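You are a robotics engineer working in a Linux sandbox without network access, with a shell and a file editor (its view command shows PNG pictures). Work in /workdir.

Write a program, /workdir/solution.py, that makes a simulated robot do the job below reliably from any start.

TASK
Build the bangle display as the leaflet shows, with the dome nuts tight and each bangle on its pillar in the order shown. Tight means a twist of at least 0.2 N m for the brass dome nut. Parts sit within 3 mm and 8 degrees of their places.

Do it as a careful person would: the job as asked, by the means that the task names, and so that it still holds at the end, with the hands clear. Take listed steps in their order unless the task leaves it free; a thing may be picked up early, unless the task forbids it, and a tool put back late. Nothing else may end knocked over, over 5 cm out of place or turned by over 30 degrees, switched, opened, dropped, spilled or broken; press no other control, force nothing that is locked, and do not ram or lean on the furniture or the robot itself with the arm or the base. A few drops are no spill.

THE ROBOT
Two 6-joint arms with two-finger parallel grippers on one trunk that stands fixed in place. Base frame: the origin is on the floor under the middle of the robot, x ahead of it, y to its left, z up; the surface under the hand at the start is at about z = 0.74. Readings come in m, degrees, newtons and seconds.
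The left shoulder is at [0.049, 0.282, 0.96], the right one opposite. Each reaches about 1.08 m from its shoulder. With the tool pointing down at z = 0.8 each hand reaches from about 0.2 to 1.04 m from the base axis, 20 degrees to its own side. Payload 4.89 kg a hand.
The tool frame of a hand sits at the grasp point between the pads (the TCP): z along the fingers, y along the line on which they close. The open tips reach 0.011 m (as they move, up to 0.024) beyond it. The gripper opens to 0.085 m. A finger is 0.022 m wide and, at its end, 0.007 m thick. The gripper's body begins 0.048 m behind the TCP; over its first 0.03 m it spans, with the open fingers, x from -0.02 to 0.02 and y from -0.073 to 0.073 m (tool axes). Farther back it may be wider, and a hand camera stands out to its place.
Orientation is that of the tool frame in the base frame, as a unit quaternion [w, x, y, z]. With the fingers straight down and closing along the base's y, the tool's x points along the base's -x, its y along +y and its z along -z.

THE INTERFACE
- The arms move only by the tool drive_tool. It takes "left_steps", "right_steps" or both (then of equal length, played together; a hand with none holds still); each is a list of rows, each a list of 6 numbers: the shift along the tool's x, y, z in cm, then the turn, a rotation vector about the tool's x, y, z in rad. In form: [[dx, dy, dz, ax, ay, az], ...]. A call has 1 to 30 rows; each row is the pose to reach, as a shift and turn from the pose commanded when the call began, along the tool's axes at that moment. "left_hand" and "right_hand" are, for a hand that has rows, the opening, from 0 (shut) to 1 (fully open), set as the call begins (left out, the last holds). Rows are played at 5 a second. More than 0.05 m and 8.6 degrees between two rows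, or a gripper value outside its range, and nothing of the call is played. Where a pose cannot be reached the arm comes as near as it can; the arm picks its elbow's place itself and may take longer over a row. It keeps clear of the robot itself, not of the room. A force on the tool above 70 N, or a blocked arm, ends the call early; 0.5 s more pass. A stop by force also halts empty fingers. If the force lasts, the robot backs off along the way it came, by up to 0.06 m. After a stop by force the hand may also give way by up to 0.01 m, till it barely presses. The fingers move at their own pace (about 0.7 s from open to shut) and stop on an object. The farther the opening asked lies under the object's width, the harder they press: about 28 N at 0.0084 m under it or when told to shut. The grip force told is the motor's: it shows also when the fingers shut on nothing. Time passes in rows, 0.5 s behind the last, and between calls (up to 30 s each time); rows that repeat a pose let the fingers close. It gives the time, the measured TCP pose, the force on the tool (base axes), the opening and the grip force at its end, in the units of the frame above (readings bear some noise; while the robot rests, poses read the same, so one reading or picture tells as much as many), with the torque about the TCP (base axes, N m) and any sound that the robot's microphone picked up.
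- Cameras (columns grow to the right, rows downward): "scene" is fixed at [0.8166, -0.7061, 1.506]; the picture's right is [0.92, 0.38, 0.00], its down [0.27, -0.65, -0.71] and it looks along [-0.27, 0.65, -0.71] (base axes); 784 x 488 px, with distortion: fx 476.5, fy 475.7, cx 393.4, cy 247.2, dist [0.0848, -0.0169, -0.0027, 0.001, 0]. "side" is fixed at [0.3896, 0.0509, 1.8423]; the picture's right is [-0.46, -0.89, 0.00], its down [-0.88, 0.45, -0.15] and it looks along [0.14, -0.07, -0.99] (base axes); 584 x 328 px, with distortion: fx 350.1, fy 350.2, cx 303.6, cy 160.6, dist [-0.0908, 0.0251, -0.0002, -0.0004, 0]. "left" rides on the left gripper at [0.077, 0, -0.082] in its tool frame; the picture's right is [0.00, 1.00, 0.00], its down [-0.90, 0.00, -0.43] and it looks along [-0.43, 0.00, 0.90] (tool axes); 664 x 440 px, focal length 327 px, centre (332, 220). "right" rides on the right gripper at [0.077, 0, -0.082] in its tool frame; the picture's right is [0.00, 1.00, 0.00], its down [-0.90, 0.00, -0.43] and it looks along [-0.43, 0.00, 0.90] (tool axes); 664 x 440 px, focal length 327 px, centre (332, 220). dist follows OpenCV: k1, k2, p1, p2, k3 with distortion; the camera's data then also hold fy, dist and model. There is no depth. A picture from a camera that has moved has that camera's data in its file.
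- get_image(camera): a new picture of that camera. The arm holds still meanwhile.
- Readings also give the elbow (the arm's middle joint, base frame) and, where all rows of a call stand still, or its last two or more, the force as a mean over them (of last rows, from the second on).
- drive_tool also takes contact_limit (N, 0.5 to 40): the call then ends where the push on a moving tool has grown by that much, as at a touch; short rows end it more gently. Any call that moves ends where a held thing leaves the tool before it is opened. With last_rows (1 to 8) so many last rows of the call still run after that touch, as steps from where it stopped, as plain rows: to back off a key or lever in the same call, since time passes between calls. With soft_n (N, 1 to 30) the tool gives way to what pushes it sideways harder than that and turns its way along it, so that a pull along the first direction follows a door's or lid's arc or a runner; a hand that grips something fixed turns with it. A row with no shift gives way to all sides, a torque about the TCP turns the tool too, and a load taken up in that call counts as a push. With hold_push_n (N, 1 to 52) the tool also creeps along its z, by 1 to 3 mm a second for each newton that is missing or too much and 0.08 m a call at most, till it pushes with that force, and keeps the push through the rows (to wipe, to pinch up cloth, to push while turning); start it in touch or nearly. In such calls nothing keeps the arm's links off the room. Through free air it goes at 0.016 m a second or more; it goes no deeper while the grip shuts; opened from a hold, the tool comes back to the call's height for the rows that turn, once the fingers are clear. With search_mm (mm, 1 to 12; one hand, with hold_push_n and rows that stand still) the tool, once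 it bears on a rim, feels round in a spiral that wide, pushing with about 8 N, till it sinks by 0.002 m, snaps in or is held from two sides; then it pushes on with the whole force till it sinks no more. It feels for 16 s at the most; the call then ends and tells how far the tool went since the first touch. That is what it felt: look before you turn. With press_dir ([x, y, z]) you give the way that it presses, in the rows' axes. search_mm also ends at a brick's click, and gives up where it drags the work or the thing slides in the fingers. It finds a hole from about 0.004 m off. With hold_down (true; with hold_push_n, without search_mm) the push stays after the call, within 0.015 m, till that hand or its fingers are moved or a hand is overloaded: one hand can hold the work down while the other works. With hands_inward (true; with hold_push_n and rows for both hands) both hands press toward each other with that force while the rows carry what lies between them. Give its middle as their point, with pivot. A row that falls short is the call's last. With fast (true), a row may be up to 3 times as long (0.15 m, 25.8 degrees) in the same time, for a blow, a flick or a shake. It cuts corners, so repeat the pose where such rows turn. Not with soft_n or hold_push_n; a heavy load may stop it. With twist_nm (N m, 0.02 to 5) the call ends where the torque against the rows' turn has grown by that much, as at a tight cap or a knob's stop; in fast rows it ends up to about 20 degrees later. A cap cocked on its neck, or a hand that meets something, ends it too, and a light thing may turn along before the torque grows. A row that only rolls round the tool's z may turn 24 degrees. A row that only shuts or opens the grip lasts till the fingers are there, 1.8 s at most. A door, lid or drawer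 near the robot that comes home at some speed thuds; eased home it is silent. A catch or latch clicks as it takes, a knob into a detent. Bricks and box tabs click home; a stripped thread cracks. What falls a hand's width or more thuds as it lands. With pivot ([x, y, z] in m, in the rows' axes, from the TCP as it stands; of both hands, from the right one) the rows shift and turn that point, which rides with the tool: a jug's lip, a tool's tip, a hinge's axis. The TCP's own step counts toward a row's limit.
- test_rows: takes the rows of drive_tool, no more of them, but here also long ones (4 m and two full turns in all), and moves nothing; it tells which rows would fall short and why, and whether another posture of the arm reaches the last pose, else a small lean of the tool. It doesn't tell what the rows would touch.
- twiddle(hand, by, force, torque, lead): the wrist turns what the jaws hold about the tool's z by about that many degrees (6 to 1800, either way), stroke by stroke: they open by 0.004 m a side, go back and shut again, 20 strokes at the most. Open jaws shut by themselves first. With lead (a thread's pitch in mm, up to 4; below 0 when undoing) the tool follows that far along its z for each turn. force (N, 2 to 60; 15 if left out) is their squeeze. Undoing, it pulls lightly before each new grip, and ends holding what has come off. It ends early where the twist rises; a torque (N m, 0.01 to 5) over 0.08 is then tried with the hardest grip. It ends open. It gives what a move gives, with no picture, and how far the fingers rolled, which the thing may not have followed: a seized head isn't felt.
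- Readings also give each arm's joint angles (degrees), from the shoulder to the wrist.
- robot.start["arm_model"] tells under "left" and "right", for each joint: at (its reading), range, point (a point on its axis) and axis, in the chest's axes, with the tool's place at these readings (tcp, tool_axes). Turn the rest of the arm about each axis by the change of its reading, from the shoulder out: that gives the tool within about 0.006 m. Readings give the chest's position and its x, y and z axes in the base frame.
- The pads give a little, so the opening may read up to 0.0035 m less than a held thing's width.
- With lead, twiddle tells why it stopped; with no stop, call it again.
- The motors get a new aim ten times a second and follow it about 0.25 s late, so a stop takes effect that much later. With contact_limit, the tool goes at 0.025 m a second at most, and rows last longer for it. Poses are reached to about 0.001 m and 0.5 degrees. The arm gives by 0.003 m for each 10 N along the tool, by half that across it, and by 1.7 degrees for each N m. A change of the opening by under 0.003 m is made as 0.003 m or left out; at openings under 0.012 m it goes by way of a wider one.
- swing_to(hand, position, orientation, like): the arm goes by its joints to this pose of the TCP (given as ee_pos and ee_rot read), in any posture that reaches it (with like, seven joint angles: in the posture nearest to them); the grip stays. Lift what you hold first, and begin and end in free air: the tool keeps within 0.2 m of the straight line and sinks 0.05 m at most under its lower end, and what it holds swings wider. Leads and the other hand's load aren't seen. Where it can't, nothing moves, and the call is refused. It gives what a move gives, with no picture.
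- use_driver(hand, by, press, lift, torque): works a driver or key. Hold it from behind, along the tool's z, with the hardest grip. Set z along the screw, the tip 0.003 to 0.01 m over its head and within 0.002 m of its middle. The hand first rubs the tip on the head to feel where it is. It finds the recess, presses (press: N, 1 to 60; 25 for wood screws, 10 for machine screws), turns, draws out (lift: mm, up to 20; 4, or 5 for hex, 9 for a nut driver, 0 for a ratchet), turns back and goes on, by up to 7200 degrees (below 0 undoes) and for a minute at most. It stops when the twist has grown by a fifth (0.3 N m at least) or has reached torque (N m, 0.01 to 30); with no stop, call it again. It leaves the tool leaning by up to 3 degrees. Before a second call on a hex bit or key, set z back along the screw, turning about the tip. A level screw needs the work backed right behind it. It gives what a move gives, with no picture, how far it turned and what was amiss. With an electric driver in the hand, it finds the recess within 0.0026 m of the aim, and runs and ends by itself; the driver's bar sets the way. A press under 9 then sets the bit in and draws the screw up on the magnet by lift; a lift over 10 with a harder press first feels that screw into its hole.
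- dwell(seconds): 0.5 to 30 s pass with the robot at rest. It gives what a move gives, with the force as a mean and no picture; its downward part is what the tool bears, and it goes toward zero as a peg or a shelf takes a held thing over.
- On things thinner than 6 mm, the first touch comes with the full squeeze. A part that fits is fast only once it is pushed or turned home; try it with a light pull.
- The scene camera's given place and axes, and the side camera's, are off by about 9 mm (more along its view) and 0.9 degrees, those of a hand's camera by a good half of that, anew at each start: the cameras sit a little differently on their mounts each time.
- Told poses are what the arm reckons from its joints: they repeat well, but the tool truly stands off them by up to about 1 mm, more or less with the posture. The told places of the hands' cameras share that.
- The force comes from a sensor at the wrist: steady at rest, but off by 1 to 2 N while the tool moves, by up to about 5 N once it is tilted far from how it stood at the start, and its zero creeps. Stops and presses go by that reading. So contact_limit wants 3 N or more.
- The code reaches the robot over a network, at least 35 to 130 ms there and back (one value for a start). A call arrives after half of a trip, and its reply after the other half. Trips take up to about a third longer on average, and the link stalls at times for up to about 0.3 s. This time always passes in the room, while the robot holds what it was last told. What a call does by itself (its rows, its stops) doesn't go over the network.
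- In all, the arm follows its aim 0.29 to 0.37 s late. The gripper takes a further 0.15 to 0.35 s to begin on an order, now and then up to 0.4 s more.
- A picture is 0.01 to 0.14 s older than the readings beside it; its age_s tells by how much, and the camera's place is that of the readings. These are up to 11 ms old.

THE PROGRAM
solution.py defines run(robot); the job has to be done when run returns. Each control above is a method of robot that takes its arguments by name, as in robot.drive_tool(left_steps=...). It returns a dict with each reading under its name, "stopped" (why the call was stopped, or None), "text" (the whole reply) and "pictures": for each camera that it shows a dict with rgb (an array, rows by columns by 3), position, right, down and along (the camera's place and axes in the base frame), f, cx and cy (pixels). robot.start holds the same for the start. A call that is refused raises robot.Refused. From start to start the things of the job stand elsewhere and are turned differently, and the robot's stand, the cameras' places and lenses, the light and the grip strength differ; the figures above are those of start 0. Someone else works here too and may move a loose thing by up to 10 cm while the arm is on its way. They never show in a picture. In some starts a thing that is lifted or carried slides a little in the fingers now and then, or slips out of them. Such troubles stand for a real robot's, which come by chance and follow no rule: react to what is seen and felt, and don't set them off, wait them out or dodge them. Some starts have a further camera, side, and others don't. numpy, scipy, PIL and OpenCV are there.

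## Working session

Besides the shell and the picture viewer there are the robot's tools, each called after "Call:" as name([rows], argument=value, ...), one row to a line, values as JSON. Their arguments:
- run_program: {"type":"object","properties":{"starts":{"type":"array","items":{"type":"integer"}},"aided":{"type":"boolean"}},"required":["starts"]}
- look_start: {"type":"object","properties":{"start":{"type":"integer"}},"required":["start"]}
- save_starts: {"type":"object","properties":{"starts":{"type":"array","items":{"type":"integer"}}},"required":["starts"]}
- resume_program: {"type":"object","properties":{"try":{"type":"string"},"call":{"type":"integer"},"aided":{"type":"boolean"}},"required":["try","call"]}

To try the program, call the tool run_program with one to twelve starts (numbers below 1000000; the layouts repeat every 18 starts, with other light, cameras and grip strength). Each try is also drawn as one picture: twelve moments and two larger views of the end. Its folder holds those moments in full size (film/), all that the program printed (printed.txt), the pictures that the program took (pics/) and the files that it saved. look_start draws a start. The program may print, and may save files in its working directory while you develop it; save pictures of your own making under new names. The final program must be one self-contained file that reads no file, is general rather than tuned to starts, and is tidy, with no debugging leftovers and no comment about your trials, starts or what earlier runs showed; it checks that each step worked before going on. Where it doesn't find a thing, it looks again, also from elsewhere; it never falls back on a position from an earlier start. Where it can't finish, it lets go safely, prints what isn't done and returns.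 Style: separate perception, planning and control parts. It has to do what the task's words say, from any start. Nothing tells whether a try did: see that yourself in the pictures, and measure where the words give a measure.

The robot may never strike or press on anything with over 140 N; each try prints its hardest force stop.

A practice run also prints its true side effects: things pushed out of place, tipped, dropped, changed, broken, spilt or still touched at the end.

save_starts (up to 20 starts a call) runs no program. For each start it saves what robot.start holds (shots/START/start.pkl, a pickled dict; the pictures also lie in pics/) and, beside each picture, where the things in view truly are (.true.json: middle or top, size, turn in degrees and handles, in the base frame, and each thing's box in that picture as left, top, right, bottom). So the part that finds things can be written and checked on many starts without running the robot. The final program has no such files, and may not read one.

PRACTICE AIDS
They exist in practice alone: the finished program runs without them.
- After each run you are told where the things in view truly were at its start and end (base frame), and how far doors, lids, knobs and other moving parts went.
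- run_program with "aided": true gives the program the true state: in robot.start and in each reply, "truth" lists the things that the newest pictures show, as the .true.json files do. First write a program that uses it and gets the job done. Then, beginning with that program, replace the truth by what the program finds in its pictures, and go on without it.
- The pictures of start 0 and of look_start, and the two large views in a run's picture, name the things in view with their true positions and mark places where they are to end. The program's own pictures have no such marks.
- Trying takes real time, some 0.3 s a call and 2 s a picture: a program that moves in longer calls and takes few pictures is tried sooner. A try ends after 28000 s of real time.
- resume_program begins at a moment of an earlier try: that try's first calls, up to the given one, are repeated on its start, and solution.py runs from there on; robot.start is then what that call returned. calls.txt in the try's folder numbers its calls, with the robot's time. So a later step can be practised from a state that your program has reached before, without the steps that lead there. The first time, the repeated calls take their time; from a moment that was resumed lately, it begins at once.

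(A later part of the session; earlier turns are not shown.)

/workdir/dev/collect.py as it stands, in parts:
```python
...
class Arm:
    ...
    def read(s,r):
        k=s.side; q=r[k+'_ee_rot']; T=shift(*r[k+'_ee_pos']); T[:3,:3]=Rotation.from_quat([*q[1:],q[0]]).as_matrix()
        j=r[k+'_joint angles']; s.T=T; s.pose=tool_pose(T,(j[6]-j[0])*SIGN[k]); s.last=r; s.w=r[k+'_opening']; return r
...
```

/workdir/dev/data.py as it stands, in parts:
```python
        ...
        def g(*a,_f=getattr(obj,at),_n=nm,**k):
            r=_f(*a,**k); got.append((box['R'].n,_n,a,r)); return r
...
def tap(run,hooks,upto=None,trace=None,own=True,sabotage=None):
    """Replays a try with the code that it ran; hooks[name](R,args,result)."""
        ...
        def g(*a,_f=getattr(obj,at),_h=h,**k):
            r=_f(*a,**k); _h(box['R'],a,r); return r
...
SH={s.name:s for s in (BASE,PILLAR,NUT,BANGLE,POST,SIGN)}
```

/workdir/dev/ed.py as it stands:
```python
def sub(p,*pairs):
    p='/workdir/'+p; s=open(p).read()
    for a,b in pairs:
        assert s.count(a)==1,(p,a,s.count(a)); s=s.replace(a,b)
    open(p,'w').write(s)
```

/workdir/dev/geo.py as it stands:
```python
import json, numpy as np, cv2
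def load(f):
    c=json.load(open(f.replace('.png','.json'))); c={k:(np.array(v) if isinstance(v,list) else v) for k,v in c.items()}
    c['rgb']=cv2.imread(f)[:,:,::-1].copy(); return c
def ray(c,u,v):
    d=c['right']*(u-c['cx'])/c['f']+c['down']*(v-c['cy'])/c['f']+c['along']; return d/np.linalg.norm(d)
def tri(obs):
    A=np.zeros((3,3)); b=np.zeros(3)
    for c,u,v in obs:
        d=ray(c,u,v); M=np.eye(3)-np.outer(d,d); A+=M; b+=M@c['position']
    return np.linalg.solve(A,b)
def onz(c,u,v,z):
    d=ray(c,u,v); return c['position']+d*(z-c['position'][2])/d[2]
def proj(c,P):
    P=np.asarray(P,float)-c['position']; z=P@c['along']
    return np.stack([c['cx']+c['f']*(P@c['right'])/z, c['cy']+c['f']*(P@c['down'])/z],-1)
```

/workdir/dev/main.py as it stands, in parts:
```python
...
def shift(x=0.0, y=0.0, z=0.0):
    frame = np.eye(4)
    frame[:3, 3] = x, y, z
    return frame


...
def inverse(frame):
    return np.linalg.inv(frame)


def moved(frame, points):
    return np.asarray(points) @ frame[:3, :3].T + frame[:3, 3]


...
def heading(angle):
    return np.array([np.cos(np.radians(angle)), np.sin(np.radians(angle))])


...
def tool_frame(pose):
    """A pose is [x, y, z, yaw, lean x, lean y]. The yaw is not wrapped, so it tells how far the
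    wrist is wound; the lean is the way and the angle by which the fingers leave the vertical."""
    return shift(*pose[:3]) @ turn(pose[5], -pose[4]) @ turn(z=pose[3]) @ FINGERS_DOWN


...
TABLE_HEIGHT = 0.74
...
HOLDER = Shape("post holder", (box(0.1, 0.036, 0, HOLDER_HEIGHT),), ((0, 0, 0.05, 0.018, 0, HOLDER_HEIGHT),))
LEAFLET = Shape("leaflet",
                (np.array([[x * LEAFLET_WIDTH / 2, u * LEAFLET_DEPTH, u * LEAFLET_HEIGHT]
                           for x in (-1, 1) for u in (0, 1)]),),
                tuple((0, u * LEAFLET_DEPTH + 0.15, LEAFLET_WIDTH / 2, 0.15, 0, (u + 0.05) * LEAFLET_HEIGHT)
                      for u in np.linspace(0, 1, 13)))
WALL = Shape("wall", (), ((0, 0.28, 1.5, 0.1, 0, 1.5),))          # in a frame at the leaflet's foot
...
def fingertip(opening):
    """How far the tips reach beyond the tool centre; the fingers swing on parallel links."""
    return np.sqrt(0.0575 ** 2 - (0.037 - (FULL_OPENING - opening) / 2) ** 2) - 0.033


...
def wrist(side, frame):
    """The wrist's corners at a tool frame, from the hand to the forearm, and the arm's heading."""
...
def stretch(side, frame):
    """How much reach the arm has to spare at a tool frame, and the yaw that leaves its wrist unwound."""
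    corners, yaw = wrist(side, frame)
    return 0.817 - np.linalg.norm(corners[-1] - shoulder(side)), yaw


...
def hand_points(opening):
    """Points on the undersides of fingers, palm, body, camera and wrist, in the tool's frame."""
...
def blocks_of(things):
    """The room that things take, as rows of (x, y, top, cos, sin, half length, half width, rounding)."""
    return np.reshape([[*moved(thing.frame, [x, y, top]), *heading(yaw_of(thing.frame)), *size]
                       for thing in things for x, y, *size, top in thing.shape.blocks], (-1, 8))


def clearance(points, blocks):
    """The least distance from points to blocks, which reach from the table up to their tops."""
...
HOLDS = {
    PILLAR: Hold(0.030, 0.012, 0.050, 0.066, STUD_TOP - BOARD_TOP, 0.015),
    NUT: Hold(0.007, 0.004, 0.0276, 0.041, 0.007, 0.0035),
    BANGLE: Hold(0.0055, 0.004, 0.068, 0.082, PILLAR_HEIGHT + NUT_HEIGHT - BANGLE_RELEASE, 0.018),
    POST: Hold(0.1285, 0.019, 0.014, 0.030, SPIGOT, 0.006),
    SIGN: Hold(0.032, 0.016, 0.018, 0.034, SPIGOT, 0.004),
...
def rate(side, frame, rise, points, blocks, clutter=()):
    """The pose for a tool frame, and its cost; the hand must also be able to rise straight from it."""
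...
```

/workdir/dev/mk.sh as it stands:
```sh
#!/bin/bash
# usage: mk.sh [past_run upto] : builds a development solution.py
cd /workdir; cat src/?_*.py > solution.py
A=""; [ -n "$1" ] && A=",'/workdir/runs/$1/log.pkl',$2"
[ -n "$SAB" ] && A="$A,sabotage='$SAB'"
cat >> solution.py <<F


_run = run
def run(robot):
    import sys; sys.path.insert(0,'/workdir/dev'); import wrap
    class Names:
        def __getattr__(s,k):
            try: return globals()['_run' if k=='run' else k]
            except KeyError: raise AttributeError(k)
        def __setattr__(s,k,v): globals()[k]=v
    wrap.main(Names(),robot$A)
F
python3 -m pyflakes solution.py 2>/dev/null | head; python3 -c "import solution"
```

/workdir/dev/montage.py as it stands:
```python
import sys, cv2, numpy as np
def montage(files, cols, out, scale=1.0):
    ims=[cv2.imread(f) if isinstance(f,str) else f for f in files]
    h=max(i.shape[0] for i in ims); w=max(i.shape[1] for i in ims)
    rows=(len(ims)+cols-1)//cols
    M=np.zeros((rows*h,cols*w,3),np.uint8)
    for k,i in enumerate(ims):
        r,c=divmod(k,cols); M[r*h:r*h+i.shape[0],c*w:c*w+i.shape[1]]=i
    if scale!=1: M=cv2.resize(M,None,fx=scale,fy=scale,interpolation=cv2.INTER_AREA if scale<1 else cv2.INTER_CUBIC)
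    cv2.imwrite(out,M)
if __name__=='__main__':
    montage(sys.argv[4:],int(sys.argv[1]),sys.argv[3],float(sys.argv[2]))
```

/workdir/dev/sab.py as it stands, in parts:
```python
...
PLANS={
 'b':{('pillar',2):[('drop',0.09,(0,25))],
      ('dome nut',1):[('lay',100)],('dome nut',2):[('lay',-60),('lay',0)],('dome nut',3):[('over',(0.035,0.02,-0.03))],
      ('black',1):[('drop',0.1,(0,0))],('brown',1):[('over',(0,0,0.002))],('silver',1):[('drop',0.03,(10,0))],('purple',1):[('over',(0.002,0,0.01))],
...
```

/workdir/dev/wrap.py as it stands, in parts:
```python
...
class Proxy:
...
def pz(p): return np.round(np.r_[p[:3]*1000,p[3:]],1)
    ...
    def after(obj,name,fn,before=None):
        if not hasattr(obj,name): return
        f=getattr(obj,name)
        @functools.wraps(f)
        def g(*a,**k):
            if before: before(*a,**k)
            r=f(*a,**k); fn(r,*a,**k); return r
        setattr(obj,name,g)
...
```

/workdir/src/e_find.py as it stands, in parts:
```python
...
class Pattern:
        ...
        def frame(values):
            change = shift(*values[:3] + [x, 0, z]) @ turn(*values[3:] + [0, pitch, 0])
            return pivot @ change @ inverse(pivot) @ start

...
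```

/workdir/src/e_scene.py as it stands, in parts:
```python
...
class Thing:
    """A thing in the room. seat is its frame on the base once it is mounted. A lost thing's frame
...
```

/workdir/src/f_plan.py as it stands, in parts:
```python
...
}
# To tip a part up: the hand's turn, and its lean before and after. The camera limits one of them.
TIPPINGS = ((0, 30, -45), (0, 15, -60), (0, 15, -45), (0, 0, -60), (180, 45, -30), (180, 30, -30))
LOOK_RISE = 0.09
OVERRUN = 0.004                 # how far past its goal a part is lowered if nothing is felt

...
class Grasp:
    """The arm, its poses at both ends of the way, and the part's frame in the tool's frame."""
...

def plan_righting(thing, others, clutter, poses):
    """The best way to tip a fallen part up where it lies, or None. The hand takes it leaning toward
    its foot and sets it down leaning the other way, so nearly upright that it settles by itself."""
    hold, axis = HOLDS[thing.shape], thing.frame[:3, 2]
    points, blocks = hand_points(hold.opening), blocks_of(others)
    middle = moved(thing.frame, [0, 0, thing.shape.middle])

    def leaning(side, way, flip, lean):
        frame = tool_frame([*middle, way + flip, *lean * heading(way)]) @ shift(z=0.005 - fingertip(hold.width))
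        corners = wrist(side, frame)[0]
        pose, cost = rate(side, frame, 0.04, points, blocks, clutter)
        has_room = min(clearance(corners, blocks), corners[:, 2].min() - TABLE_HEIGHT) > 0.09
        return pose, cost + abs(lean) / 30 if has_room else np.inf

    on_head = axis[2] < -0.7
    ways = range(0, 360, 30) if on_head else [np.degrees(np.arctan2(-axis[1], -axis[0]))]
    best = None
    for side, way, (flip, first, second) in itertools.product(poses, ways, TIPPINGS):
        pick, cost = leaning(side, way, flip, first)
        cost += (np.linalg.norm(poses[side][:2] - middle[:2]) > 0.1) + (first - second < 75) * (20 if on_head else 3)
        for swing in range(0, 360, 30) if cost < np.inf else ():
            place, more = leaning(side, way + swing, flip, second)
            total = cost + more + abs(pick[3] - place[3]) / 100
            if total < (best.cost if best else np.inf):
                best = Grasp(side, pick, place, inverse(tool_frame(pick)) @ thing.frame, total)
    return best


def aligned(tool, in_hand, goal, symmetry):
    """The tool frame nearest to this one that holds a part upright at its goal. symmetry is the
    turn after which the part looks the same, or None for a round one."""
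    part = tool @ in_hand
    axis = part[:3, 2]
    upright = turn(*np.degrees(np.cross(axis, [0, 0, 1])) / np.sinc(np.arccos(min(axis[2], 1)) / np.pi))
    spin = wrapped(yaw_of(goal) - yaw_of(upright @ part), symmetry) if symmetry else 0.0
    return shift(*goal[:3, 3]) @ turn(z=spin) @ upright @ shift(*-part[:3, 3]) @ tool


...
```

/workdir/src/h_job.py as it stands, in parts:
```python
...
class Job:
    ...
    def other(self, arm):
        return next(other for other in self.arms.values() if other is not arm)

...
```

```bash
cd /workdir && sed -n '214,220p' runs/024_start0/calls.txt | cut -c1-150; cat dev/wrap.py
```

```text
214 559.8 s get_image
215 561.1 s drive_tool
216 562.8 s drive_tool
217 562.9 s get_image
218 568.4 s drive_tool
219 573.7 s drive_tool
220 573.9 s get_image
"""Development wrapper: records all replies, traces the job, and can replay a recorded try."""
import pickle,sys,time,traceback,functools,os
import numpy as np, cv2
np.set_printoptions(precision=2,suppress=True,linewidth=200)
class Done(BaseException): pass
def pack(r):
    r=dict(r); r['pictures']={k:dict(c,rgb=cv2.imencode('.png',np.asarray(c['rgb']))[1]) for k,c in r.get('pictures',{}).items() if k in('left','right')}; return r
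def unpack(r):
    r=dict(r); r['pictures']={k:dict(c,rgb=cv2.imdecode(c['rgb'],1)) for k,c in r['pictures'].items()}; return r
def read_log(path):
    L=[]
    with open(path,'rb') as f:
        while True:
            try: L.append(pickle.load(f))
            except (EOFError,pickle.UnpicklingError): return L
class Proxy:
    def __init__(s,robot=None,past=None,upto=None,out=None,trace=None):
        s.r=robot; s.past=past or []; s.upto=len(s.past)-1 if upto is None else upto; s.n=0; s.t=0; s.truth={}; s.f=out and open(out,'wb'); s.trace=trace
        s.Refused=robot.Refused if robot else type('Refused',(Exception,),{})
        s.start=unpack(s.past[0][2]) if past else robot.start
        s.keep('start',{},s.start)
    def keep(s,name,kw,r):
        if s.f: pickle.dump((name,kw,pack(r)),s.f); s.f.flush()
        s.t=r.get('time',s.t); s.last=r
        if r.get('truth'): s.truth=r['truth']
    def __getattr__(s,name):
        def call(**kw):
            s.n+=1
            if s.n<=s.upto:
                assert s.past[s.n][0]==name,(s.n,name,s.past[s.n][0]); r=unpack(s.past[s.n][2])
            elif s.r is None: raise Done
            else: r=getattr(s.r,name)(**kw)
            s.keep(name,kw,r)
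            odd=[f'{k}={v}' for k,v in r.items() if not k.startswith(('stopped','text','time','chest','truth','pictures','left_','right_','left j','right j','taken'))]
            if (r.get('stopped') and 'asked' not in r['stopped']) or odd: s.say('!!',r.get('stopped'),odd)
            return r
        return call
    def say(s,*a): print(f'{s.n:4d} {s.t:6.1f}',*a,file=s.trace,flush=True)
def pz(p): return np.round(np.r_[p[:3]*1000,p[3:]],1)
def instrument(M,R):
    def fr(F): return np.round(np.r_[F[:3,3]*1000,M.yaw_of(F)],1)
    def after(obj,name,fn,before=None):
        if not hasattr(obj,name): return
        f=getattr(obj,name)
        @functools.wraps(f)
        def g(*a,**k):
            if before: before(*a,**k)
            r=f(*a,**k); fn(r,*a,**k); return r
        setattr(obj,name,g)
    no=lambda *a,**k:None
    quiet=[0]
    def q(d): quiet[0]+=d
    after(M.Scene,'take_stock',lambda r,*a:(q(-1),R.say('stock',r,len(a[0].parts))),lambda *a:q(1))
    after(M.Job,'mount',no,lambda j,p,seat:R.say('=== mount',p.name,fr(seat)))
    after(M.Job,'free_hands',no,lambda j:R.say('!! free',sys.exc_info()[1]))
    after(M.Job,'tighten',no,lambda j,n:R.say('=== tighten',fr(n.seat)))
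    after(M.Job,'search',lambda r,j,p,*a:R.say('found',fr(p.frame)),lambda j,p,*a:R.say('!! search',p.name,fr(p.frame)))
    after(M.Job,'plan',lambda g,*a,**k:R.say('plan',g.side,pz(g.pick),pz(g.place),round(g.cost,1),'clutter',len(a[3]) if len(a)>3 else '') if g else R.say('no plan'))
    after(M,'calibrate',lambda f,*a:R.say('cal',round(f.support,2),f.values*[1000,1000,1000,1,1,1,1000,1000,1],'datum',round(a[0].datum[2,3]*1000,1)))
    after(M,'candidates',lambda c,sh,*a,**k:quiet[0] or R.say('cand',sh.name,[fr(F)[:3].tolist() for F in c[:3]]))
    def said(f,sh,v,g,*a,**k): quiet[0] or R.say('  fit',sh.name,'sup %.2f/%d'%(f.support,f.seen),'d',np.round((f.frame-g)[:3,3]*1000,1),fr(f.frame))
    after(M,'refine_standing',said)
    after(M,'seek_standing',lambda *a,**k:(q(-1),said(*a,**k)),lambda *a,**k:q(1))
    after(M.Scene,'is_seated',lambda r,s,p,*a:R.say('  SEAT',p.name,r))
    after(M,'measure',lambda f,sh,v,g,*a:(q(-1),quiet[0] or R.say('  measure',sh.name,len(v),'sup %.2f/%d'%(f.support,f.seen),fr(f.frame),'axis',f.frame[:3,2])),lambda *a:q(1))
    after(M,'fit_in_hand',lambda f,sh,v,e,g:R.say('  inhand','sup %.2f/%d'%(f.support,f.seen),np.round(np.r_[(M.moved(f.frame,g)-M.moved(e,g))*1000,np.degrees(M.Rotation.from_matrix((f.frame@M.inverse(e))[:3,:3]).as_rotvec()[1])],1),'z %.1f'%((v.tool@f.frame)[2,3]*1000)))
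    after(M,'clasp_turn',lambda t,*a:quiet[0] or R.say('  clasp',t))
    after(M.Arm,'creep',lambda t,a,p,*b,**k:R.say('  creep',t,pz(a.pose-p)[:3],'z',pz(a.pose)[2],'F',a.force))
    after(M.Arm,'centre',lambda t,a,p,q:R.say('  centre',(M.moved(a.frame,p)-q)*1000))
    after(M.Arm,'set_fingers',lambda t,a,w:R.say('  fingers',round(w*1000,1),round(a.opening*1000,1),'F',a.force))
    after(M.Arm,'roll',lambda t,a,p,*b,**k:R.say('  roll',t,pz(a.pose),'F',a.force,'Tz',a.twist))
    after(M.Arm,'rest',lambda t,a,*b:R.say('  rest F',a.force,'Tz',a.twist))
    after(M.Job,'steady_base',lambda t,j,a,n:R.say('steady',a.side,pz(a.pose),a.force))
    after(M.Job,'final_twist',lambda t,*a:R.say('twist',t))
def main(M,robot,past=None,upto=None,sabotage=None):
    t0=time.process_time()
    R=Proxy(robot,past and read_log(past),upto,'log.pkl',open('trace.txt','w')); instrument(M,R)
    if sabotage:
        import sab; sab.install(M,R,sab.PLANS[sabotage])
    try: M.run(R)
    except Exception: traceback.print_exc(limit=-3,file=sys.stdout); traceback.print_exc(file=R.trace)
    print('calls',R.n,'t',R.t,'cpu',round(time.process_time()-t0))
def replay(M,run,upto=None,trace=None):
    R=Proxy(None,read_log(run+'/log.pkl'),upto,None,trace or sys.stdout); instrument(M,R)
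    try: M.run(R)
    except Done: pass
    return R
```

```bash
cd /workdir/dev && python3 - <<'E'
import ed
ed.sub('dev/sab.py',(" 'b':{('pillar',2):[('drop',0.09,(0,25))],\n      ('dome nut',1):[('lay',100)],('dome nut',2):[('lay',-60),('lay',0)],"," 'b':{('pillar',2):[('drop',0.09,(0,25))],\n      ('dome nut',1):[('lay',100)],('dome nut',2):[('drop',0.06,(15,10))],"))
E
SAB=b ./mk.sh 024_start0 217
```

```text
(no output)
```

Call:
resume_program(try="024_start0", call=217, aided=true)

```text
start 0: the program ran to its end; ended at 900 s after 125 calls; force stops 0; side effects: none; picture: runs/025_start0/film.png
truly, at the start (base frame, m): oak display base middle [0.62, 0.019, 0.789], turned -93.0 degrees; cream velvet pillar middle [0.485, -0.192, 0.771], turned -142.0 degrees; cream velvet pillar middle [0.592, -0.232, 0.771], turned -173.0 degrees; cream velvet pillar middle [0.826, -0.171, 0.771], turned -76.0 degrees; black display bangle middle [0.718, 0.373, 0.745], turned -136.0 degrees; tan display bangle middle [0.71, -0.265, 0.745], turned -170.0 degrees; red display bangle middle [0.426, 0.157, 0.745], turned -115.0 degrees; brown studded display bangle middle [0.529, -0.335, 0.745], turned -123.0 degrees; pink glitter display bangle middle [0.755, 0.26, 0.745], turned -108.0 degrees; silver glitter display bangle middle [0.578, 0.382, 0.745], turned 6.0 degrees; blue display bangle middle [0.576, 0.261, 0.745], turned -149.0 degrees; green display bangle middle [0.444, 0.397, 0.745], turned 158.0 degrees; purple display bangle middle [0.636, -0.37, 0.745], turned -75.0 degrees; black sign post middle [0.752, -0.109, 0.827], turned -108.0 degrees; black sign post middle [0.735, -0.16, 0.827], turned -108.0 degrees; header sign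 middle [0.777, 0.073, 0.765], turned 131.0 degrees
truly, at the end (base frame, m): oak display base middle [0.619, 0.019, 0.789], turned -93.0 degrees; cream velvet pillar middle [0.602, 0.019, 0.793], turned -55.0 degrees; cream velvet pillar middle [0.597, -0.081, 0.793], turned -175.0 degrees; cream velvet pillar middle [0.608, 0.119, 0.793], turned -80.0 degrees; black display bangle middle [0.718, 0.373, 0.745], turned -136.0 degrees; tan display bangle middle [0.71, -0.265, 0.745], turned -170.0 degrees; red display bangle middle [0.426, 0.157, 0.745], turned -115.0 degrees; brown studded display bangle middle [0.529, -0.335, 0.745], turned -123.0 degrees; pink glitter display bangle middle [0.755, 0.26, 0.745], turned -108.0 degrees; silver glitter display bangle middle [0.578, 0.382, 0.745], turned 6.0 degrees; blue display bangle middle [0.576, 0.261, 0.745], turned -149.0 degrees; green display bangle middle [0.444, 0.397, 0.745], turned 158.0 degrees; purple display bangle middle [0.636, -0.37, 0.745], turned -75.0 degrees; black sign post middle [0.752, -0.109, 0.827], turned -108.0 degrees; black sign post middle [0.735, -0.16, 0.827], turned -108.0 degrees; header sign middle [0.777, 0.073, 0.765], turned 131.0 degrees
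Trying again: dropped on purpose.
Trying again: the pillar had toppled.
Trying again: the dome nut had toppled.
Trying again: dropped on purpose.
Trying again: there is no way to take the dome nut to its place.
Trying again: the dome nut had toppled.
Trying again: there is no way to take the dome nut to its place.
Trying again: there is no way to take the dome nut to its place.
Trying again: there is no way to take the dome nut to its place.
Trying again: there is no way to take the dome nut to its place.
Stopped: there is no way to take the dome nut to its place. Not done: set the middle dome nut, set the right dome nut, tighten the left dome nut, tighten the middle dome nut, tighten the right dome nut, put on the black bangle, put on the brown bangle, put on the blue bangle, put on the tan bangle, put on the pink bangle, put on the green bangle, put on the red bangle, put on the silver bangle, put on the purple bangle, set the left post, set the right post, set the header sign.
calls 342 t 900.1 cpu 42
```

```bash
cd /workdir && awk '$1>=217' runs/025_start0/trace.txt | grep -E "SAB|measure|found|!!|creep|plan|cand|SEAT|fingers" | cut -c1-220 | head -70; ls runs/025_start0/pics | tail -60 | grep png | tr '\n' ' '
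```

```text
 217  562.8   SEAT dome nut True
 217  562.8 SAB dome nut [('drop', 0.06, (15, 10))]
 217  562.8 plan right [512.6  -9.1 766.9   0.    0.    0. ] [603.4  17.7 857.9  -3.    0.    0. ] 5.8 clutter 
 220  603.6 cand dome nut [[512.8, -8.9, 740.0], [464.8, -18.9, 740.0]]
 220  603.6   measure dome nut 1 sup 0.96/48 [513.2  -9.3 740.    0. ] axis [0. 0. 1.]
 220  603.6 plan right [513.2  -9.3 766.9   0.    0.    0. ] [603.4  17.7 857.9  -3.    0.    0. ] 4.8 clutter 0
 222  611.3   creep False [-0.5  0.4  0.6] z 767.5 F [ 0.4 -0.2  0. ]
 224  612.8   fingers 18.6 27.6 F [ 0.5 -0.1  0.7]
 227  617.5   fingers 41.0 40.8 F [ 0.3 -0.7 -0.1]
 227  617.5 SAB dropped [ 0.52 -0.    0.8 ]
 227  617.5 !! free dropped on purpose
 228  618.8   fingers 45.8 46.1 F [ 0.4 -0.6 -0.3]
 229  620.5 !! search dome nut [519.8  -4.5 802.4  -1.1]
 235  633.8 cand dome nut [[540.0, -0.3, 740.0]]
 241  650.0   measure dome nut 3 sup 0.53/116 [530.6   3.5 753.8 -20.7] axis [ 0.94 -0.35  0.  ]
 241  650.0 found [530.6   3.5 753.8 -20.7]
 241  650.0 !! free there is no way to take the dome nut to its place
 242  651.6   fingers 89.7 84.7 F [ 0.5  0.  -0.1]
 243  653.3 !! search dome nut [530.6   3.5 753.8 -20.7]
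 250  671.8 cand dome nut [[538.8, -0.3, 740.0]]
 257  691.4   measure dome nut 3 sup 0.87/119 [537.9   0.6 762.  177. ] axis [ 0. -0. -1.]
 257  691.4 found [537.9   0.6 762.  177. ]
 257  691.4 plan right [528.4   0.6 769.4  -0.   30.    0. ] [524.5   0.6 766.4 180.   45.   -0. ] 19.5 clutter 
 259  698.0 plan right [527.9   0.1 769.4  -0.   30.    0. ] [524.    0.1 766.4 180.   45.   -0. ] 18.4 clutter 0
 261  705.1   creep False [-0.2  0.7  0.7] z 770.1 F [ 1.3 -0.7  0. ]
 264  707.5   fingers 18.6 27.6 F [ 1.2 -0.7 -0.4]
 267  721.3   creep True [ 0.2 -0.1  9.4] z 771.8 F [ 2.1 -0.8 -1.5]
 268  722.6   fingers 41.0 40.8 F [ 2.  -1.3 -0.8]
 269  724.3 !! free the dome nut had toppled
 270  725.4   fingers 45.8 46.1 F [ 1.9 -1.  -1.5]
 271  727.1 !! search dome nut [528.9  -0.  760.7 -20.8]
 277  741.2 cand dome nut [[531.1, -23.8, 740.0]]
 283  757.7   measure dome nut 3 sup 0.89/115 [521.5 -24.2 753.8  -0.3] axis [ 1.   -0.01  0.  ]
 283  757.7 found [521.5 -24.2 753.8  -0.3]
 283  757.7 !! free there is no way to take the dome nut to its place
 284  759.2   fingers 89.7 84.7 F [ 0.3 -0.1  0.2]
 285  760.9 !! search dome nut [521.5 -24.2 753.8  -0.3]
 291  774.1 cand dome nut [[531.7, -24.0, 740.0]]
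 297  790.6   measure dome nut 3 sup 0.90/115 [521.5 -24.3 753.8  -0.1] axis [ 1. -0.  0.]
 297  790.6 found [521.5 -24.3 753.8  -0.1]
 297  790.6 !! free there is no way to take the dome nut to its place
 298  792.1   fingers 89.7 84.7 F [ 0.4 -0.1  0.2]
 299  793.8 !! search dome nut [521.5 -24.3 753.8  -0.1]
 305  807.9 cand dome nut [[531.7, -24.1, 740.0]]
 311  824.4   measure dome nut 3 sup 0.83/115 [521.5 -24.3 753.8  -0.2] axis [ 1. -0.  0.]
 311  824.4 found [521.5 -24.3 753.8  -0.2]
 311  824.4 !! free there is no way to take the dome nut to its place
 312  825.9   fingers 89.7 84.7 F [0.3 0.2 0.2]
 313  827.6 !! search dome nut [521.5 -24.3 753.8  -0.2]
 319  842.1 cand dome nut [[531.7, -24.1, 740.0]]
 325  858.4   measure dome nut 3 sup 0.89/115 [521.5 -24.1 753.8  -0.6] axis [ 1.   -0.01  0.  ]
 325  858.4 found [521.5 -24.1 753.8  -0.6]
 325  858.4 !! free there is no way to take the dome nut to its place
 326  860.0   fingers 89.7 84.7 F [0.6 0.2 0.2]
 327  861.6 !! search dome nut [521.5 -24.1 753.8  -0.6]
 333  875.5 cand dome nut [[531.7, -23.9, 740.0]]
 339  892.0   measure dome nut 3 sup 0.93/115 [521.6 -24.3 753.8  -0.9] axis [ 1.   -0.02  0.  ]
 339  892.0 found [521.6 -24.3 753.8  -0.9]
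 339  892.0 !! free None
 340  893.4   fingers 89.7 84.7 F [ 0.2  0.1 -0.1]
320_right.png 322_right.png 324_right.png 327_right.png 329_right.png 331_right.png 335_right.png 337_right.png 339_right.png 341_right.png 343_right.png 346_right.png 350_right.png 352_right.png 354_right.png 356_right.png 358_right.png 360_right.png 365_right.png 367_right.png 369_right.png 371_right.png 373_right.png 375_right.png 379_right.png 381_right.png 383_right.png 386_right.png 388_right.png 390_right.png 
```

```bash
cd /workdir/dev && python3 - <<'E'
import ed
ed.sub('src/f_plan.py',
("""# To tip a part up: the hand's turn, and its lean before and after. The camera limits one of them.
TIPPINGS = ((0, 30, -45), (0, 15, -60), (0, 15, -45), (0, 0, -60), (180, 45, -30), (180, 30, -30))""",
"""# To tip a part up: the hand's turn, and its lean before and after. The camera limits one of them.
# Where there is no room to lean, the last two lay the part crosswise for another try.
TIPPINGS = ((0, 30, -45), (0, 15, -60), (0, 15, -45), (0, 0, -60), (180, 45, -30), (180, 30, -30),
            (0, 0, 0), (180, 0, 0))"""),
("""        cost += (np.linalg.norm(poses[side][:2] - middle[:2]) > 0.1) + (first - second < 75) * (20 if on_head else 3)
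        for swing in range(0, 360, 30) if cost < np.inf else ():
""","""        if cost == np.inf:
            continue
        cost += (np.linalg.norm(poses[side][:2] - middle[:2]) > 0.1) + (first - second < 75) * (20 if on_head else 3)
        cost += 40 * (first == second)
        for swing in range(0, 360, 30) if first > second else (90, 270):
"""))
E
SAB=b ./mk.sh 025_start0 241
```

```text
(no output)
```

Call:
resume_program(try="025_start0", call=241, aided=true)

```text
start 0: the program ran to its end; ended at 929 s after 101 calls; force stops 0; side effects: none; picture: runs/026_start0/film.png
truly, at the start (base frame, m): oak display base middle [0.62, 0.019, 0.789], turned -93.0 degrees; cream velvet pillar middle [0.485, -0.192, 0.771], turned -142.0 degrees; cream velvet pillar middle [0.592, -0.232, 0.771], turned -173.0 degrees; cream velvet pillar middle [0.826, -0.171, 0.771], turned -76.0 degrees; black display bangle middle [0.718, 0.373, 0.745], turned -136.0 degrees; tan display bangle middle [0.71, -0.265, 0.745], turned -170.0 degrees; red display bangle middle [0.426, 0.157, 0.745], turned -115.0 degrees; brown studded display bangle middle [0.529, -0.335, 0.745], turned -123.0 degrees; pink glitter display bangle middle [0.755, 0.26, 0.745], turned -108.0 degrees; silver glitter display bangle middle [0.578, 0.382, 0.745], turned 6.0 degrees; blue display bangle middle [0.576, 0.261, 0.745], turned -149.0 degrees; green display bangle middle [0.444, 0.397, 0.745], turned 158.0 degrees; purple display bangle middle [0.636, -0.37, 0.745], turned -75.0 degrees; black sign post middle [0.752, -0.109, 0.827], turned -108.0 degrees; black sign post middle [0.735, -0.16, 0.827], turned -108.0 degrees; header sign middle [0.777, 0.073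, 0.765], turned 131.0 degrees
truly, at the end (base frame, m): oak display base middle [0.619, 0.019, 0.789], turned -93.0 degrees; cream velvet pillar middle [0.602, 0.019, 0.793], turned -55.0 degrees; cream velvet pillar middle [0.597, -0.081, 0.793], turned -175.0 degrees; cream velvet pillar middle [0.608, 0.119, 0.793], turned -80.0 degrees; black display bangle middle [0.718, 0.373, 0.745], turned -136.0 degrees; tan display bangle middle [0.71, -0.265, 0.745], turned -170.0 degrees; red display bangle middle [0.426, 0.157, 0.745], turned -115.0 degrees; brown studded display bangle middle [0.529, -0.335, 0.745], turned -123.0 degrees; pink glitter display bangle middle [0.755, 0.26, 0.745], turned -108.0 degrees; silver glitter display bangle middle [0.578, 0.382, 0.745], turned 6.0 degrees; blue display bangle middle [0.576, 0.261, 0.745], turned -149.0 degrees; green display bangle middle [0.444, 0.397, 0.745], turned 158.0 degrees; purple display bangle middle [0.636, -0.37, 0.745], turned -75.0 degrees; black sign post middle [0.752, -0.109, 0.827], turned -108.0 degrees; black sign post middle [0.735, -0.16, 0.827], turned -108.0 degrees; header sign middle [0.777, 0.073, 0.765], turned 131.0 degrees
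Trying again: dropped on purpose.
Trying again: the pillar had toppled.
Trying again: the dome nut had toppled.
Trying again: dropped on purpose.
Trying again: there is no way to take the dome nut to its place.
Trying again: the dome nut had toppled.
Trying again: there is no way to take the dome nut to its place.
Trying again: there is no way to take the dome nut to its place.
Trying again: there is no way to take the dome nut to its place.
Trying again: there is no way to take the dome nut to its place.
Stopped: there is no way to take the dome nut to its place. Not done: set the middle dome nut, set the right dome nut, tighten the left dome nut, tighten the middle dome nut, tighten the right dome nut, put on the black bangle, put on the brown bangle, put on the blue bangle, put on the tan bangle, put on the pink bangle, put on the green bangle, put on the red bangle, put on the silver bangle, put on the purple bangle, set the left post, set the right post, set the header sign.
calls 342 t 928.6 cpu 41
```

```bash
cd /workdir && grep -n "TIPPINGS" solution.py dev/sab.py; cd dev; sed -n 1,200p data.py | grep -n "def " ; awk '$1>=241' ../runs/026_start0/trace.txt | grep -E "SAB|measure|found|!!|plan" | cut -c1-200 | head -20
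```

```text
solution.py:919:TIPPINGS = ((0, 30, -45), (0, 15, -60), (0, 15, -45), (0, 0, -60), (180, 45, -30), (180, 30, -30),
solution.py:1025:    for side, way, (flip, first, second) in itertools.product(poses, ways, TIPPINGS):
dev/sab.py:17:                    T=M.TIPPINGS; M.TIPPINGS=[t for t in T if t[1]-t[2]>=75]
dev/sab.py:18:                    g=M.plan_righting(q,jj.scene.things(but=part),clutter,{s:a.pose for s,a in jj.arms.items()}); M.TIPPINGS=T
9:def load(run):
17:def name(r): return r.split('start')[1]
18:def loadc(run):
27:def draw(v,items,S=1):
35:def old(f,w):
38:def spy(run,names,upto=None,trace=None):
43:        def g(*a,_f=getattr(obj,at),_n=nm,**k):
50:def drawm(v,items,S=1):
53:def freeze(v): return dict(pic=dict(v.picture,rgb=cv2.imencode('.png',np.asarray(v.picture['rgb']))[1]),mount=v.eye.mount,datum=v.eye.datum,w=v.opening)
54:def thaw(d):
56:def tap(run,hooks,upto=None,trace=None,own=True,sabotage=None):
63:        def g(*a,_f=getattr(obj,at),_h=h,**k):
 241  650.0   measure dome nut 3 sup 0.53/116 [530.6   3.5 753.8 -20.7] axis [ 0.94 -0.35  0.  ]
 241  650.0 found [530.6   3.5 753.8 -20.7]
 241  650.0 !! free there is no way to take the dome nut to its place
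 243  682.8 !! search dome nut [530.6   3.5 753.8 -20.7]
 257  720.3   measure dome nut 3 sup 0.88/120 [537.9   0.6 762.  173.9] axis [ 0. -0. -1.]
 257  720.3 found [537.9   0.6 762.  173.9]
 257  720.3 plan right [528.5   0.6 769.4   0.   30.    0. ] [524.6   0.6 766.4 180.   45.   -0. ] 19.6 clutter 
 259  726.8 plan right [528.    0.1 769.4   0.   30.    0. ] [524.1   0.1 766.4 180.   45.   -0. ] 18.5 clutter 0
 269  753.5 !! free the dome nut had toppled
 271  756.3 !! search dome nut [528.2  -0.  759.8 -20.9]
 283  786.9   measure dome nut 3 sup 0.90/115 [522.6  -5.5 753.8  -0.5] axis [ 1.   -0.01  0.  ]
 283  786.9 found [522.6  -5.5 753.8  -0.5]
 283  786.9 !! free there is no way to take the dome nut to its place
 285  790.1 !! search dome nut [522.6  -5.5 753.8  -0.5]
 297  820.5   measure dome nut 3 sup 0.91/115 [522.6  -5.5 753.8  -0.9] axis [ 1.   -0.02  0.  ]
 297  820.5 found [522.6  -5.5 753.8  -0.9]
 297  820.5 !! free there is no way to take the dome nut to its place
 299  823.6 !! search dome nut [522.6  -5.5 753.8  -0.9]
 311  853.5   measure dome nut 3 sup 0.93/115 [522.5  -5.4 753.8  -1.2] axis [ 1.   -0.02  0.  ]
 311  853.5 found [522.5  -5.4 753.8  -1.2]
```

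```bash
cd /workdir/dev; sed -n 56,75p data.py; cat > t_right.py <<'E'
from data import *
got=[]
def h(R,a,r): got.append(a)
tap('026_start0',{'plan_righting':h},upto=283,sabotage='b')
pickle.dump([(t.shape.name,t.frame,t.seat) for t in [got[-1][0]]+got[-1][1]],open('/tmp/right.pkl','wb'))
import data
M=data.M
thing,others,clutter,poses=got[-1]
hold=M.HOLDS[thing.shape]; pts=M.hand_points(hold.opening); bl=M.blocks_of(others)
mid=M.moved(thing.frame,[0,0,thing.shape.middle]); axis=thing.frame[:3,2]; way=np.degrees(np.arctan2(-axis[1],-axis[0]))
for side in poses:
  for flip in (0,180):
    for lean in (0,15,30):
        fr=M.tool_frame([*mid,way+flip,*lean*M.heading(way)])@M.shift(z=0.005-M.fingertip(hold.width))
        c=M.wrist(side,fr)[0]; hand=M.moved(fr,pts)
        print(side,flip,lean,M.rate(side,fr,0.04,pts,bl)[1],'clear',M.clearance(hand,bl),M.clearance(c,bl),M.stretch(side,fr))
E
python3 t_right.py 2>&1 | tail -14
```

```text
def tap(run,hooks,upto=None,trace=None,own=True,sabotage=None):
    """Replays a try with the code that it ran; hooks[name](R,args,result)."""
    import types; M=types.ModuleType('m'); sys.modules['m']=M; box={}
    code=open(f'/workdir/runs/{run}/solution.py').read().split('\n_run = run')[0] if own else src
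    exec(compile(code,'m','exec'),M.__dict__)
    for nm,h in hooks.items():
        obj,at=(M,nm) if '.' not in nm else (getattr(M,nm.split('.')[0]),nm.split('.')[1])
        def g(*a,_f=getattr(obj,at),_h=h,**k):
            r=_f(*a,**k); _h(box['R'],a,r); return r
        setattr(obj,at,g)
    R=box['R']=wrap.Proxy(None,wrap.read_log(f'/workdir/runs/{run}/log.pkl'),upto,None,trace or io.StringIO())
    if sabotage:
        import sab; sab.install(M,R,sab.PLANS[sabotage])
    try: M.run(R)
    except wrap.Done: pass
    return M,R
SH={s.name:s for s in (BASE,PILLAR,NUT,BANGLE,POST,SIGN)}
Trying again: dropped on purpose.
Trying again: the pillar had toppled.
Trying again: the dome nut had toppled.
Trying again: dropped on purpose.
Trying again: there is no way to take the dome nut to its place.
Trying again: the dome nut had toppled.
Trying again: there is no way to take the dome nut to its place.
Traceback (most recent call last):
  File "/workdir/dev/t_right.py", line 7, in <module>
    M=data.M
      ^^^^^^
AttributeError: module 'data' has no attribute 'M'
```

```bash
cd /workdir/dev; sed -i "s/^tap('026/M,R=tap('026/; /^import data/d; /^M=data.M/d; /pickle.dump/d" t_right.py; python3 t_right.py 2>&1 | tail -12
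```

```text
left 0 0 inf clear 0.00017654523 0.18607943 (np.float64(0.29316978674976923), np.float64(-29.888600583373805))
left 0 15 inf clear 0.0 0.16904311 (np.float64(0.23603397225585687), np.float64(-27.088262307260386))
left 0 30 inf clear 0.0 0.14716907 (np.float64(0.17631853850618595), np.float64(-24.875497141084015))
left 180 0 3.775991446423114 clear 0.011699982 0.18607943 (np.float64(0.29316978674976923), np.float64(-29.888600583373805))
left 180 15 5.816277972994547 clear 0.0073656416 0.16904311 (np.float64(0.23603397225585687), np.float64(-27.088262307260386))
left 180 30 inf clear 0.0 0.14716907 (np.float64(0.17631853850618595), np.float64(-24.875497141084015))
right 0 0 inf clear 0.00017654523 0.1906266 (np.float64(0.3007694439239291), np.float64(28.980645118609228))
right 0 15 inf clear 0.0 0.16904311 (np.float64(0.24382554220877495), np.float64(26.132131496203723))
right 0 30 inf clear 0.0 0.14716907 (np.float64(0.18426470277246876), np.float64(23.88489120135821))
right 180 0 3.7722556365281297 clear 0.011699982 0.1906266 (np.float64(0.3007694439239291), np.float64(28.980645118609228))
right 180 15 5.812434601518988 clear 0.0073656416 0.16904311 (np.float64(0.24382554220877495), np.float64(26.132131496203723))
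right 180 30 inf clear 0.0 0.14716907 (np.float64(0.18426470277246876), np.float64(23.88489120135821))
```

```bash
cd /workdir/dev && python3 - <<'E'
import ed,re
s=open('/workdir/src/f_plan.py').read()
a=s.index('def plan_righting'); b=s.index('def aligned')
new='''def clearing(thing, others, clutter):
    """Where a fallen part's middle could lie on the table close by with more room, or None."""
    middle = moved(thing.frame, [0, 0, thing.shape.middle])
    height = middle[2] - moved(thing.frame, thing.cloud)[:, 2].min() + TABLE_HEIGHT
    blocks, front = np.vstack([blocks_of(others), *clutter]), min(other.frame[0, 3] for other in others)
    spots = [np.r_[middle[:2] + distance * heading(angle), height]
             for distance in (0.04, 0.07) for angle in range(0, 360, 30)]
    room, spot = max(((clearance([spot], blocks) * (spot[0] > front), spot) for spot in spots), key=lambda pair: pair[0])
    return spot if room > 0.04 else None


def plan_righting(thing, others, clutter, poses):
    """The best way to tip a fallen part up, or None. The hand takes it leaning toward its foot and
    sets it down leaning the other way, so nearly upright that it settles by itself."""
    hold, axis = HOLDS[thing.shape], thing.frame[:3, 2]
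    points, blocks = hand_points(hold.opening), blocks_of(others)
    middle, aside = moved(thing.frame, [0, 0, thing.shape.middle]), clearing(thing, others, clutter)

    def leaning(side, spot, way, flip, lean):
        frame = tool_frame([*spot, way + flip, *lean * heading(way)]) @ shift(z=0.005 - fingertip(hold.width))
        corners = wrist(side, frame)[0]
        pose, cost = rate(side, frame, 0.04, points, blocks, clutter)
        has_room = min(clearance(corners, blocks), corners[:, 2].min() - TABLE_HEIGHT) > 0.09
        return pose, cost + abs(lean) / 30 if has_room else np.inf

    on_head = axis[2] < -0.7
    ways = range(0, 360, 30) if on_head else [np.degrees(np.arctan2(-axis[1], -axis[0]))]
    best = None
    for side, way, (flip, first, second), spot in itertools.product(poses, ways, TIPPINGS, (middle, aside)):
        pick, cost = leaning(side, middle, way, flip, first)
        if cost == np.inf or spot is None or (first == second and spot is middle):
            continue
        cost += (np.linalg.norm(poses[side][:2] - middle[:2]) > 0.1) + (first - second < 75) * (20 if on_head else 3)
        cost += 40 * (first == second) + 2 * (spot is aside)
        for swing in range(0, 360, 30) if first > second else (60, 90, 270, 300):
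            place, more = leaning(side, spot, way + swing, flip, second)
            total = cost + more + abs(pick[3] - place[3]) / 100
            if total < (best.cost if best else np.inf):
                best = Grasp(side, pick, place, inverse(tool_frame(pick)) @ thing.frame, total)
    return best


'''
open('/workdir/src/f_plan.py','w').write(s[:a]+new+s[b:])
ed.sub('src/f_plan.py',("the last two lay the part crosswise for another try.","the last two lay the part aside and crosswise for another try."))
E
cat > t_right.py <<'E'
from data import *
import time
got=[]
def h(R,a,r): got.append(a)
M,R=tap('026_start0',{'plan_righting':h},upto=283,sabotage='b')
conv=lambda t:Thing(SH.get(t.shape.name) or {'post holder':HOLDER,'leaflet':LEAFLET,'wall':WALL}[t.shape.name],t.frame,t.colour,t.seat)
for thing,others,clutter,poses in got:
    t=time.time(); g=plan_righting(conv(thing),[conv(o) for o in others],clutter,poses)
    print(thing.frame[:3,3],thing.frame[:3,2],g and (g.side,wrap.pz(g.pick),wrap.pz(g.place),round(g.cost,1)),round(time.time()-t,1))
E
python3 t_right.py 2>&1 | grep -v Trying
```

```text
[0.6  0.02 0.76] [0. 0. 1.] ('left', array([614.8,  17.7, 801.4,  -0. , -45. ,  -0. ]), array([595.4,  17.7, 803.9,  -0. ,  30. ,   0. ]), np.float64(8.3)) 0.1
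[0.6  0.02 0.76] [0. 0. 1.] ('left', array([614.8,  17.7, 801.4,  -0. , -45. ,  -0. ]), array([595.4,  17.7, 803.9,  -0. ,  30. ,   0. ]), np.float64(8.3)) 0.3
[0.47 0.05 0.74] [0. 0. 1.] ('left', array([478. ,  48.2, 768.4,  10. , -29.5,  -5.2]), array([459.8,  49.8, 768.4, -20. ,  28.2, -10.3]), np.float64(11.0)) 0.1
[0.47 0.05 0.74] [0. 0. 1.] ('right', array([475.9,  52.7, 768.4,  40. , -23. , -19.3]), array([465.4,  37.7, 768.4,  70. ,  10.3,  28.2]), np.float64(10.5)) 0.1
[0.47 0.05 0.74] [0. 0. 1.] ('left', array([477.4,  48.1, 768.4,  10. , -29.5,  -5.2]), array([ 471.3,   55.3,  768.4, -110. ,  -10.3,  -28.2]), np.float64(11.2)) 0.3
[0.47 0.05 0.74] [0. 0. 1.] ('left', array([475.3,  52.5, 768.4,  40. , -23. , -19.3]), array([ 471.3,   55.3,  768.4, -110. ,  -10.3,  -28.2]), np.float64(11.1)) 0.2
[0.61 0.12 0.83] [0. 0. 1.] ('left', array([622.1, 117.6, 853.4,   0. , -45. ,  -0. ]), array([599.3, 117.6, 856.4,   0. ,  30. ,   0. ]), np.float64(16.7)) 0.1
[0.61 0.12 0.83] [0. 0. 1.] ('left', array([622.1, 117.6, 853.4,   0. , -45. ,  -0. ]), array([599.3, 117.6, 856.4,   0. ,  30. ,   0. ]), np.float64(16.7)) 0.2
[ 0.52 -0.01  0.75] [ 1.   -0.01  0.  ] ('right', array([531.6,  -5.6, 772.7,  -0.5,   0. ,   0. ]), array([496.6,  55. , 772.7, -60.5,   0. ,   0. ]), np.float64(51.4)) 0.0
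[ 0.52 -0.01  0.75] [ 1.   -0.01  0.  ] ('right', array([531.6,  -5.6, 772.7,  -0.5,   0. ,   0. ]), array([496.6,  55. , 772.7, -60.5,   0. ,   0. ]), np.float64(51.4)) 0.0
[ 0.52 -0.01  0.75] [ 1.   -0.01  0.  ] ('right', array([531.6,  -5.6, 772.7,  -0.5,   0. ,   0. ]), array([496.6,  55. , 772.7, -60.5,   0. ,   0. ]), np.float64(51.4)) 0.0
[ 0.52 -0.01  0.75] [ 1.   -0.01  0.  ] ('right', array([531.6,  -5.6, 772.7,  -0.5,   0. ,   0. ]), array([496.6,  55. , 772.7, -60.5,   0. ,   0. ]), np.float64(51.4)) 0.0
```

```bash
cd /workdir/dev && SAB=b ./mk.sh 025_start0 241 && cat > t_rep.py <<'E'
from data import *
import sys
M,R=tap(sys.argv[1],{},upto=int(sys.argv[2]),sabotage=sys.argv[3] if len(sys.argv)>3 else None,own=False)
print('replayed',R.n)
E
python3 t_rep.py 025_start0 241 b
```

```text
Trying again: dropped on purpose.
Trying again: the pillar had toppled.
Trying again: the dome nut had toppled.
Trying again: dropped on purpose.
Trying again: there is no way to take the dome nut to its place.
replayed 242
```

```bash
cd /workdir/dev && SAB=b ./mk.sh 026_start0 283 && python3 t_rep.py 026_start0 283 b
```

```text
Trying again: dropped on purpose.
Trying again: the pillar had toppled.
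Trying again: the dome nut had toppled.
Trying again: dropped on purpose.
Trying again: there is no way to take the dome nut to its place.Traceback (most recent call last):
  File "/workdir/dev/t_rep.py", line 3, in <module>
    M,R=tap(sys.argv[1],{},upto=int(sys.argv[2]),sabotage=sys.argv[3] if len(sys.argv)>3 else None,own=False)
        ~~~^^^^^^^^^^^^^^^^^^^^^^^^^^^^^^^^^^^^^^^^^^^^^^^^^^^^^^^^^^^^^^^^^^^^^^^^^^^^^^^^^^^^^^^^^^^^^^^^^^
  File "/workdir/dev/data.py", line 69, in tap
    try: M.run(R)
         ~~~~~^^^
  File "m", line 1676, in run
  File "/workdir/dev/sab.py", line 23, in add
    return add0(j,shape,seat,colour)
  File "m", line 1641, in add
  File "m", line 1323, in persist
  File "m", line 1567, in mount
  File "m", line 1548, in bring
  File "m", line 1446, in take
  File "m", line 1434, in approach
  File "/workdir/dev/sab.py", line 30, in travel
    return travel0(j,arm,goal,opening)
  File "m", line 1289, in travel
  File "m", line 1214, in go
  File "m", line 1196, in play
  File "m", line 1179, in drive
  File "/workdir/dev/wrap.py", line 30, in call
    assert s.past[s.n][0]==name,(s.n,name,s.past[s.n][0]); r=unpack(s.past[s.n][2])
           ^^^^^^^^^^^^^^^^^^^^
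AssertionError: (259, 'drive_tool', 'get_image')
```

Call:
resume_program(try="026_start0", call=283, aided=true)

```text
start 0: the program ran to its end; ended at 787 s after 0 calls; force stops 0; side effects: none; picture: runs/027_start0/film.png
truly, at the start (base frame, m): oak display base middle [0.62, 0.019, 0.789], turned -93.0 degrees; cream velvet pillar middle [0.485, -0.192, 0.771], turned -142.0 degrees; cream velvet pillar middle [0.592, -0.232, 0.771], turned -173.0 degrees; cream velvet pillar middle [0.826, -0.171, 0.771], turned -76.0 degrees; black display bangle middle [0.718, 0.373, 0.745], turned -136.0 degrees; tan display bangle middle [0.71, -0.265, 0.745], turned -170.0 degrees; red display bangle middle [0.426, 0.157, 0.745], turned -115.0 degrees; brown studded display bangle middle [0.529, -0.335, 0.745], turned -123.0 degrees; pink glitter display bangle middle [0.755, 0.26, 0.745], turned -108.0 degrees; silver glitter display bangle middle [0.578, 0.382, 0.745], turned 6.0 degrees; blue display bangle middle [0.576, 0.261, 0.745], turned -149.0 degrees; green display bangle middle [0.444, 0.397, 0.745], turned 158.0 degrees; purple display bangle middle [0.636, -0.37, 0.745], turned -75.0 degrees; black sign post middle [0.752, -0.109, 0.827], turned -108.0 degrees; black sign post middle [0.735, -0.16, 0.827], turned -108.0 degrees; header sign middle [0.777, 0.073, 0.765], turned 131.0 degrees
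truly, at the end (base frame, m): oak display base middle [0.619, 0.019, 0.789], turned -93.0 degrees; cream velvet pillar middle [0.602, 0.019, 0.793], turned -55.0 degrees; cream velvet pillar middle [0.597, -0.081, 0.793], turned -175.0 degrees; cream velvet pillar middle [0.608, 0.119, 0.793], turned -80.0 degrees; black display bangle middle [0.718, 0.373, 0.745], turned -136.0 degrees; tan display bangle middle [0.71, -0.265, 0.745], turned -170.0 degrees; red display bangle middle [0.426, 0.157, 0.745], turned -115.0 degrees; brown studded display bangle middle [0.529, -0.335, 0.745], turned -123.0 degrees; pink glitter display bangle middle [0.755, 0.26, 0.745], turned -108.0 degrees; silver glitter display bangle middle [0.578, 0.382, 0.745], turned 6.0 degrees; blue display bangle middle [0.576, 0.261, 0.745], turned -149.0 degrees; green display bangle middle [0.444, 0.397, 0.745], turned 158.0 degrees; purple display bangle middle [0.636, -0.37, 0.745], turned -75.0 degrees; black sign post middle [0.752, -0.109, 0.827], turned -108.0 degrees; black sign post middle [0.735, -0.16, 0.827], turned -108.0 degrees; header sign middle [0.777, 0.073, 0.765], turned 131.0 degrees
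Trying again: dropped on purpose.
Trying again: the pillar had toppled.
Trying again: the dome nut had toppled.
Trying again: dropped on purpose.
Trying again: there is no way to take the dome nut to its place.
Traceback (most recent call last):
  File "solution.py", line 1196, in play
    stopped = self.drive(rows[first:first + 30], **options)
  File "solution.py", line 1179, in drive
    reply = self.robot.drive_tool(**options)
  File "/workdir/dev/wrap.py", line 30, in call
    assert s.past[s.n][0]==name,(s.n,name,s.past[s.n][0]); r=unpack(s.past[s.n][2])
           ^^^^^^^^^^^^^^^^^^^^
AssertionError: (259, 'drive_tool', 'get_image')
calls 259 t 726.8 cpu 36
```

```bash
cd /workdir/dev && SAB=b ./mk.sh 026_start0 257 && python3 t_rep.py 026_start0 257 b | tail -1
```

```text
replayed 258
```

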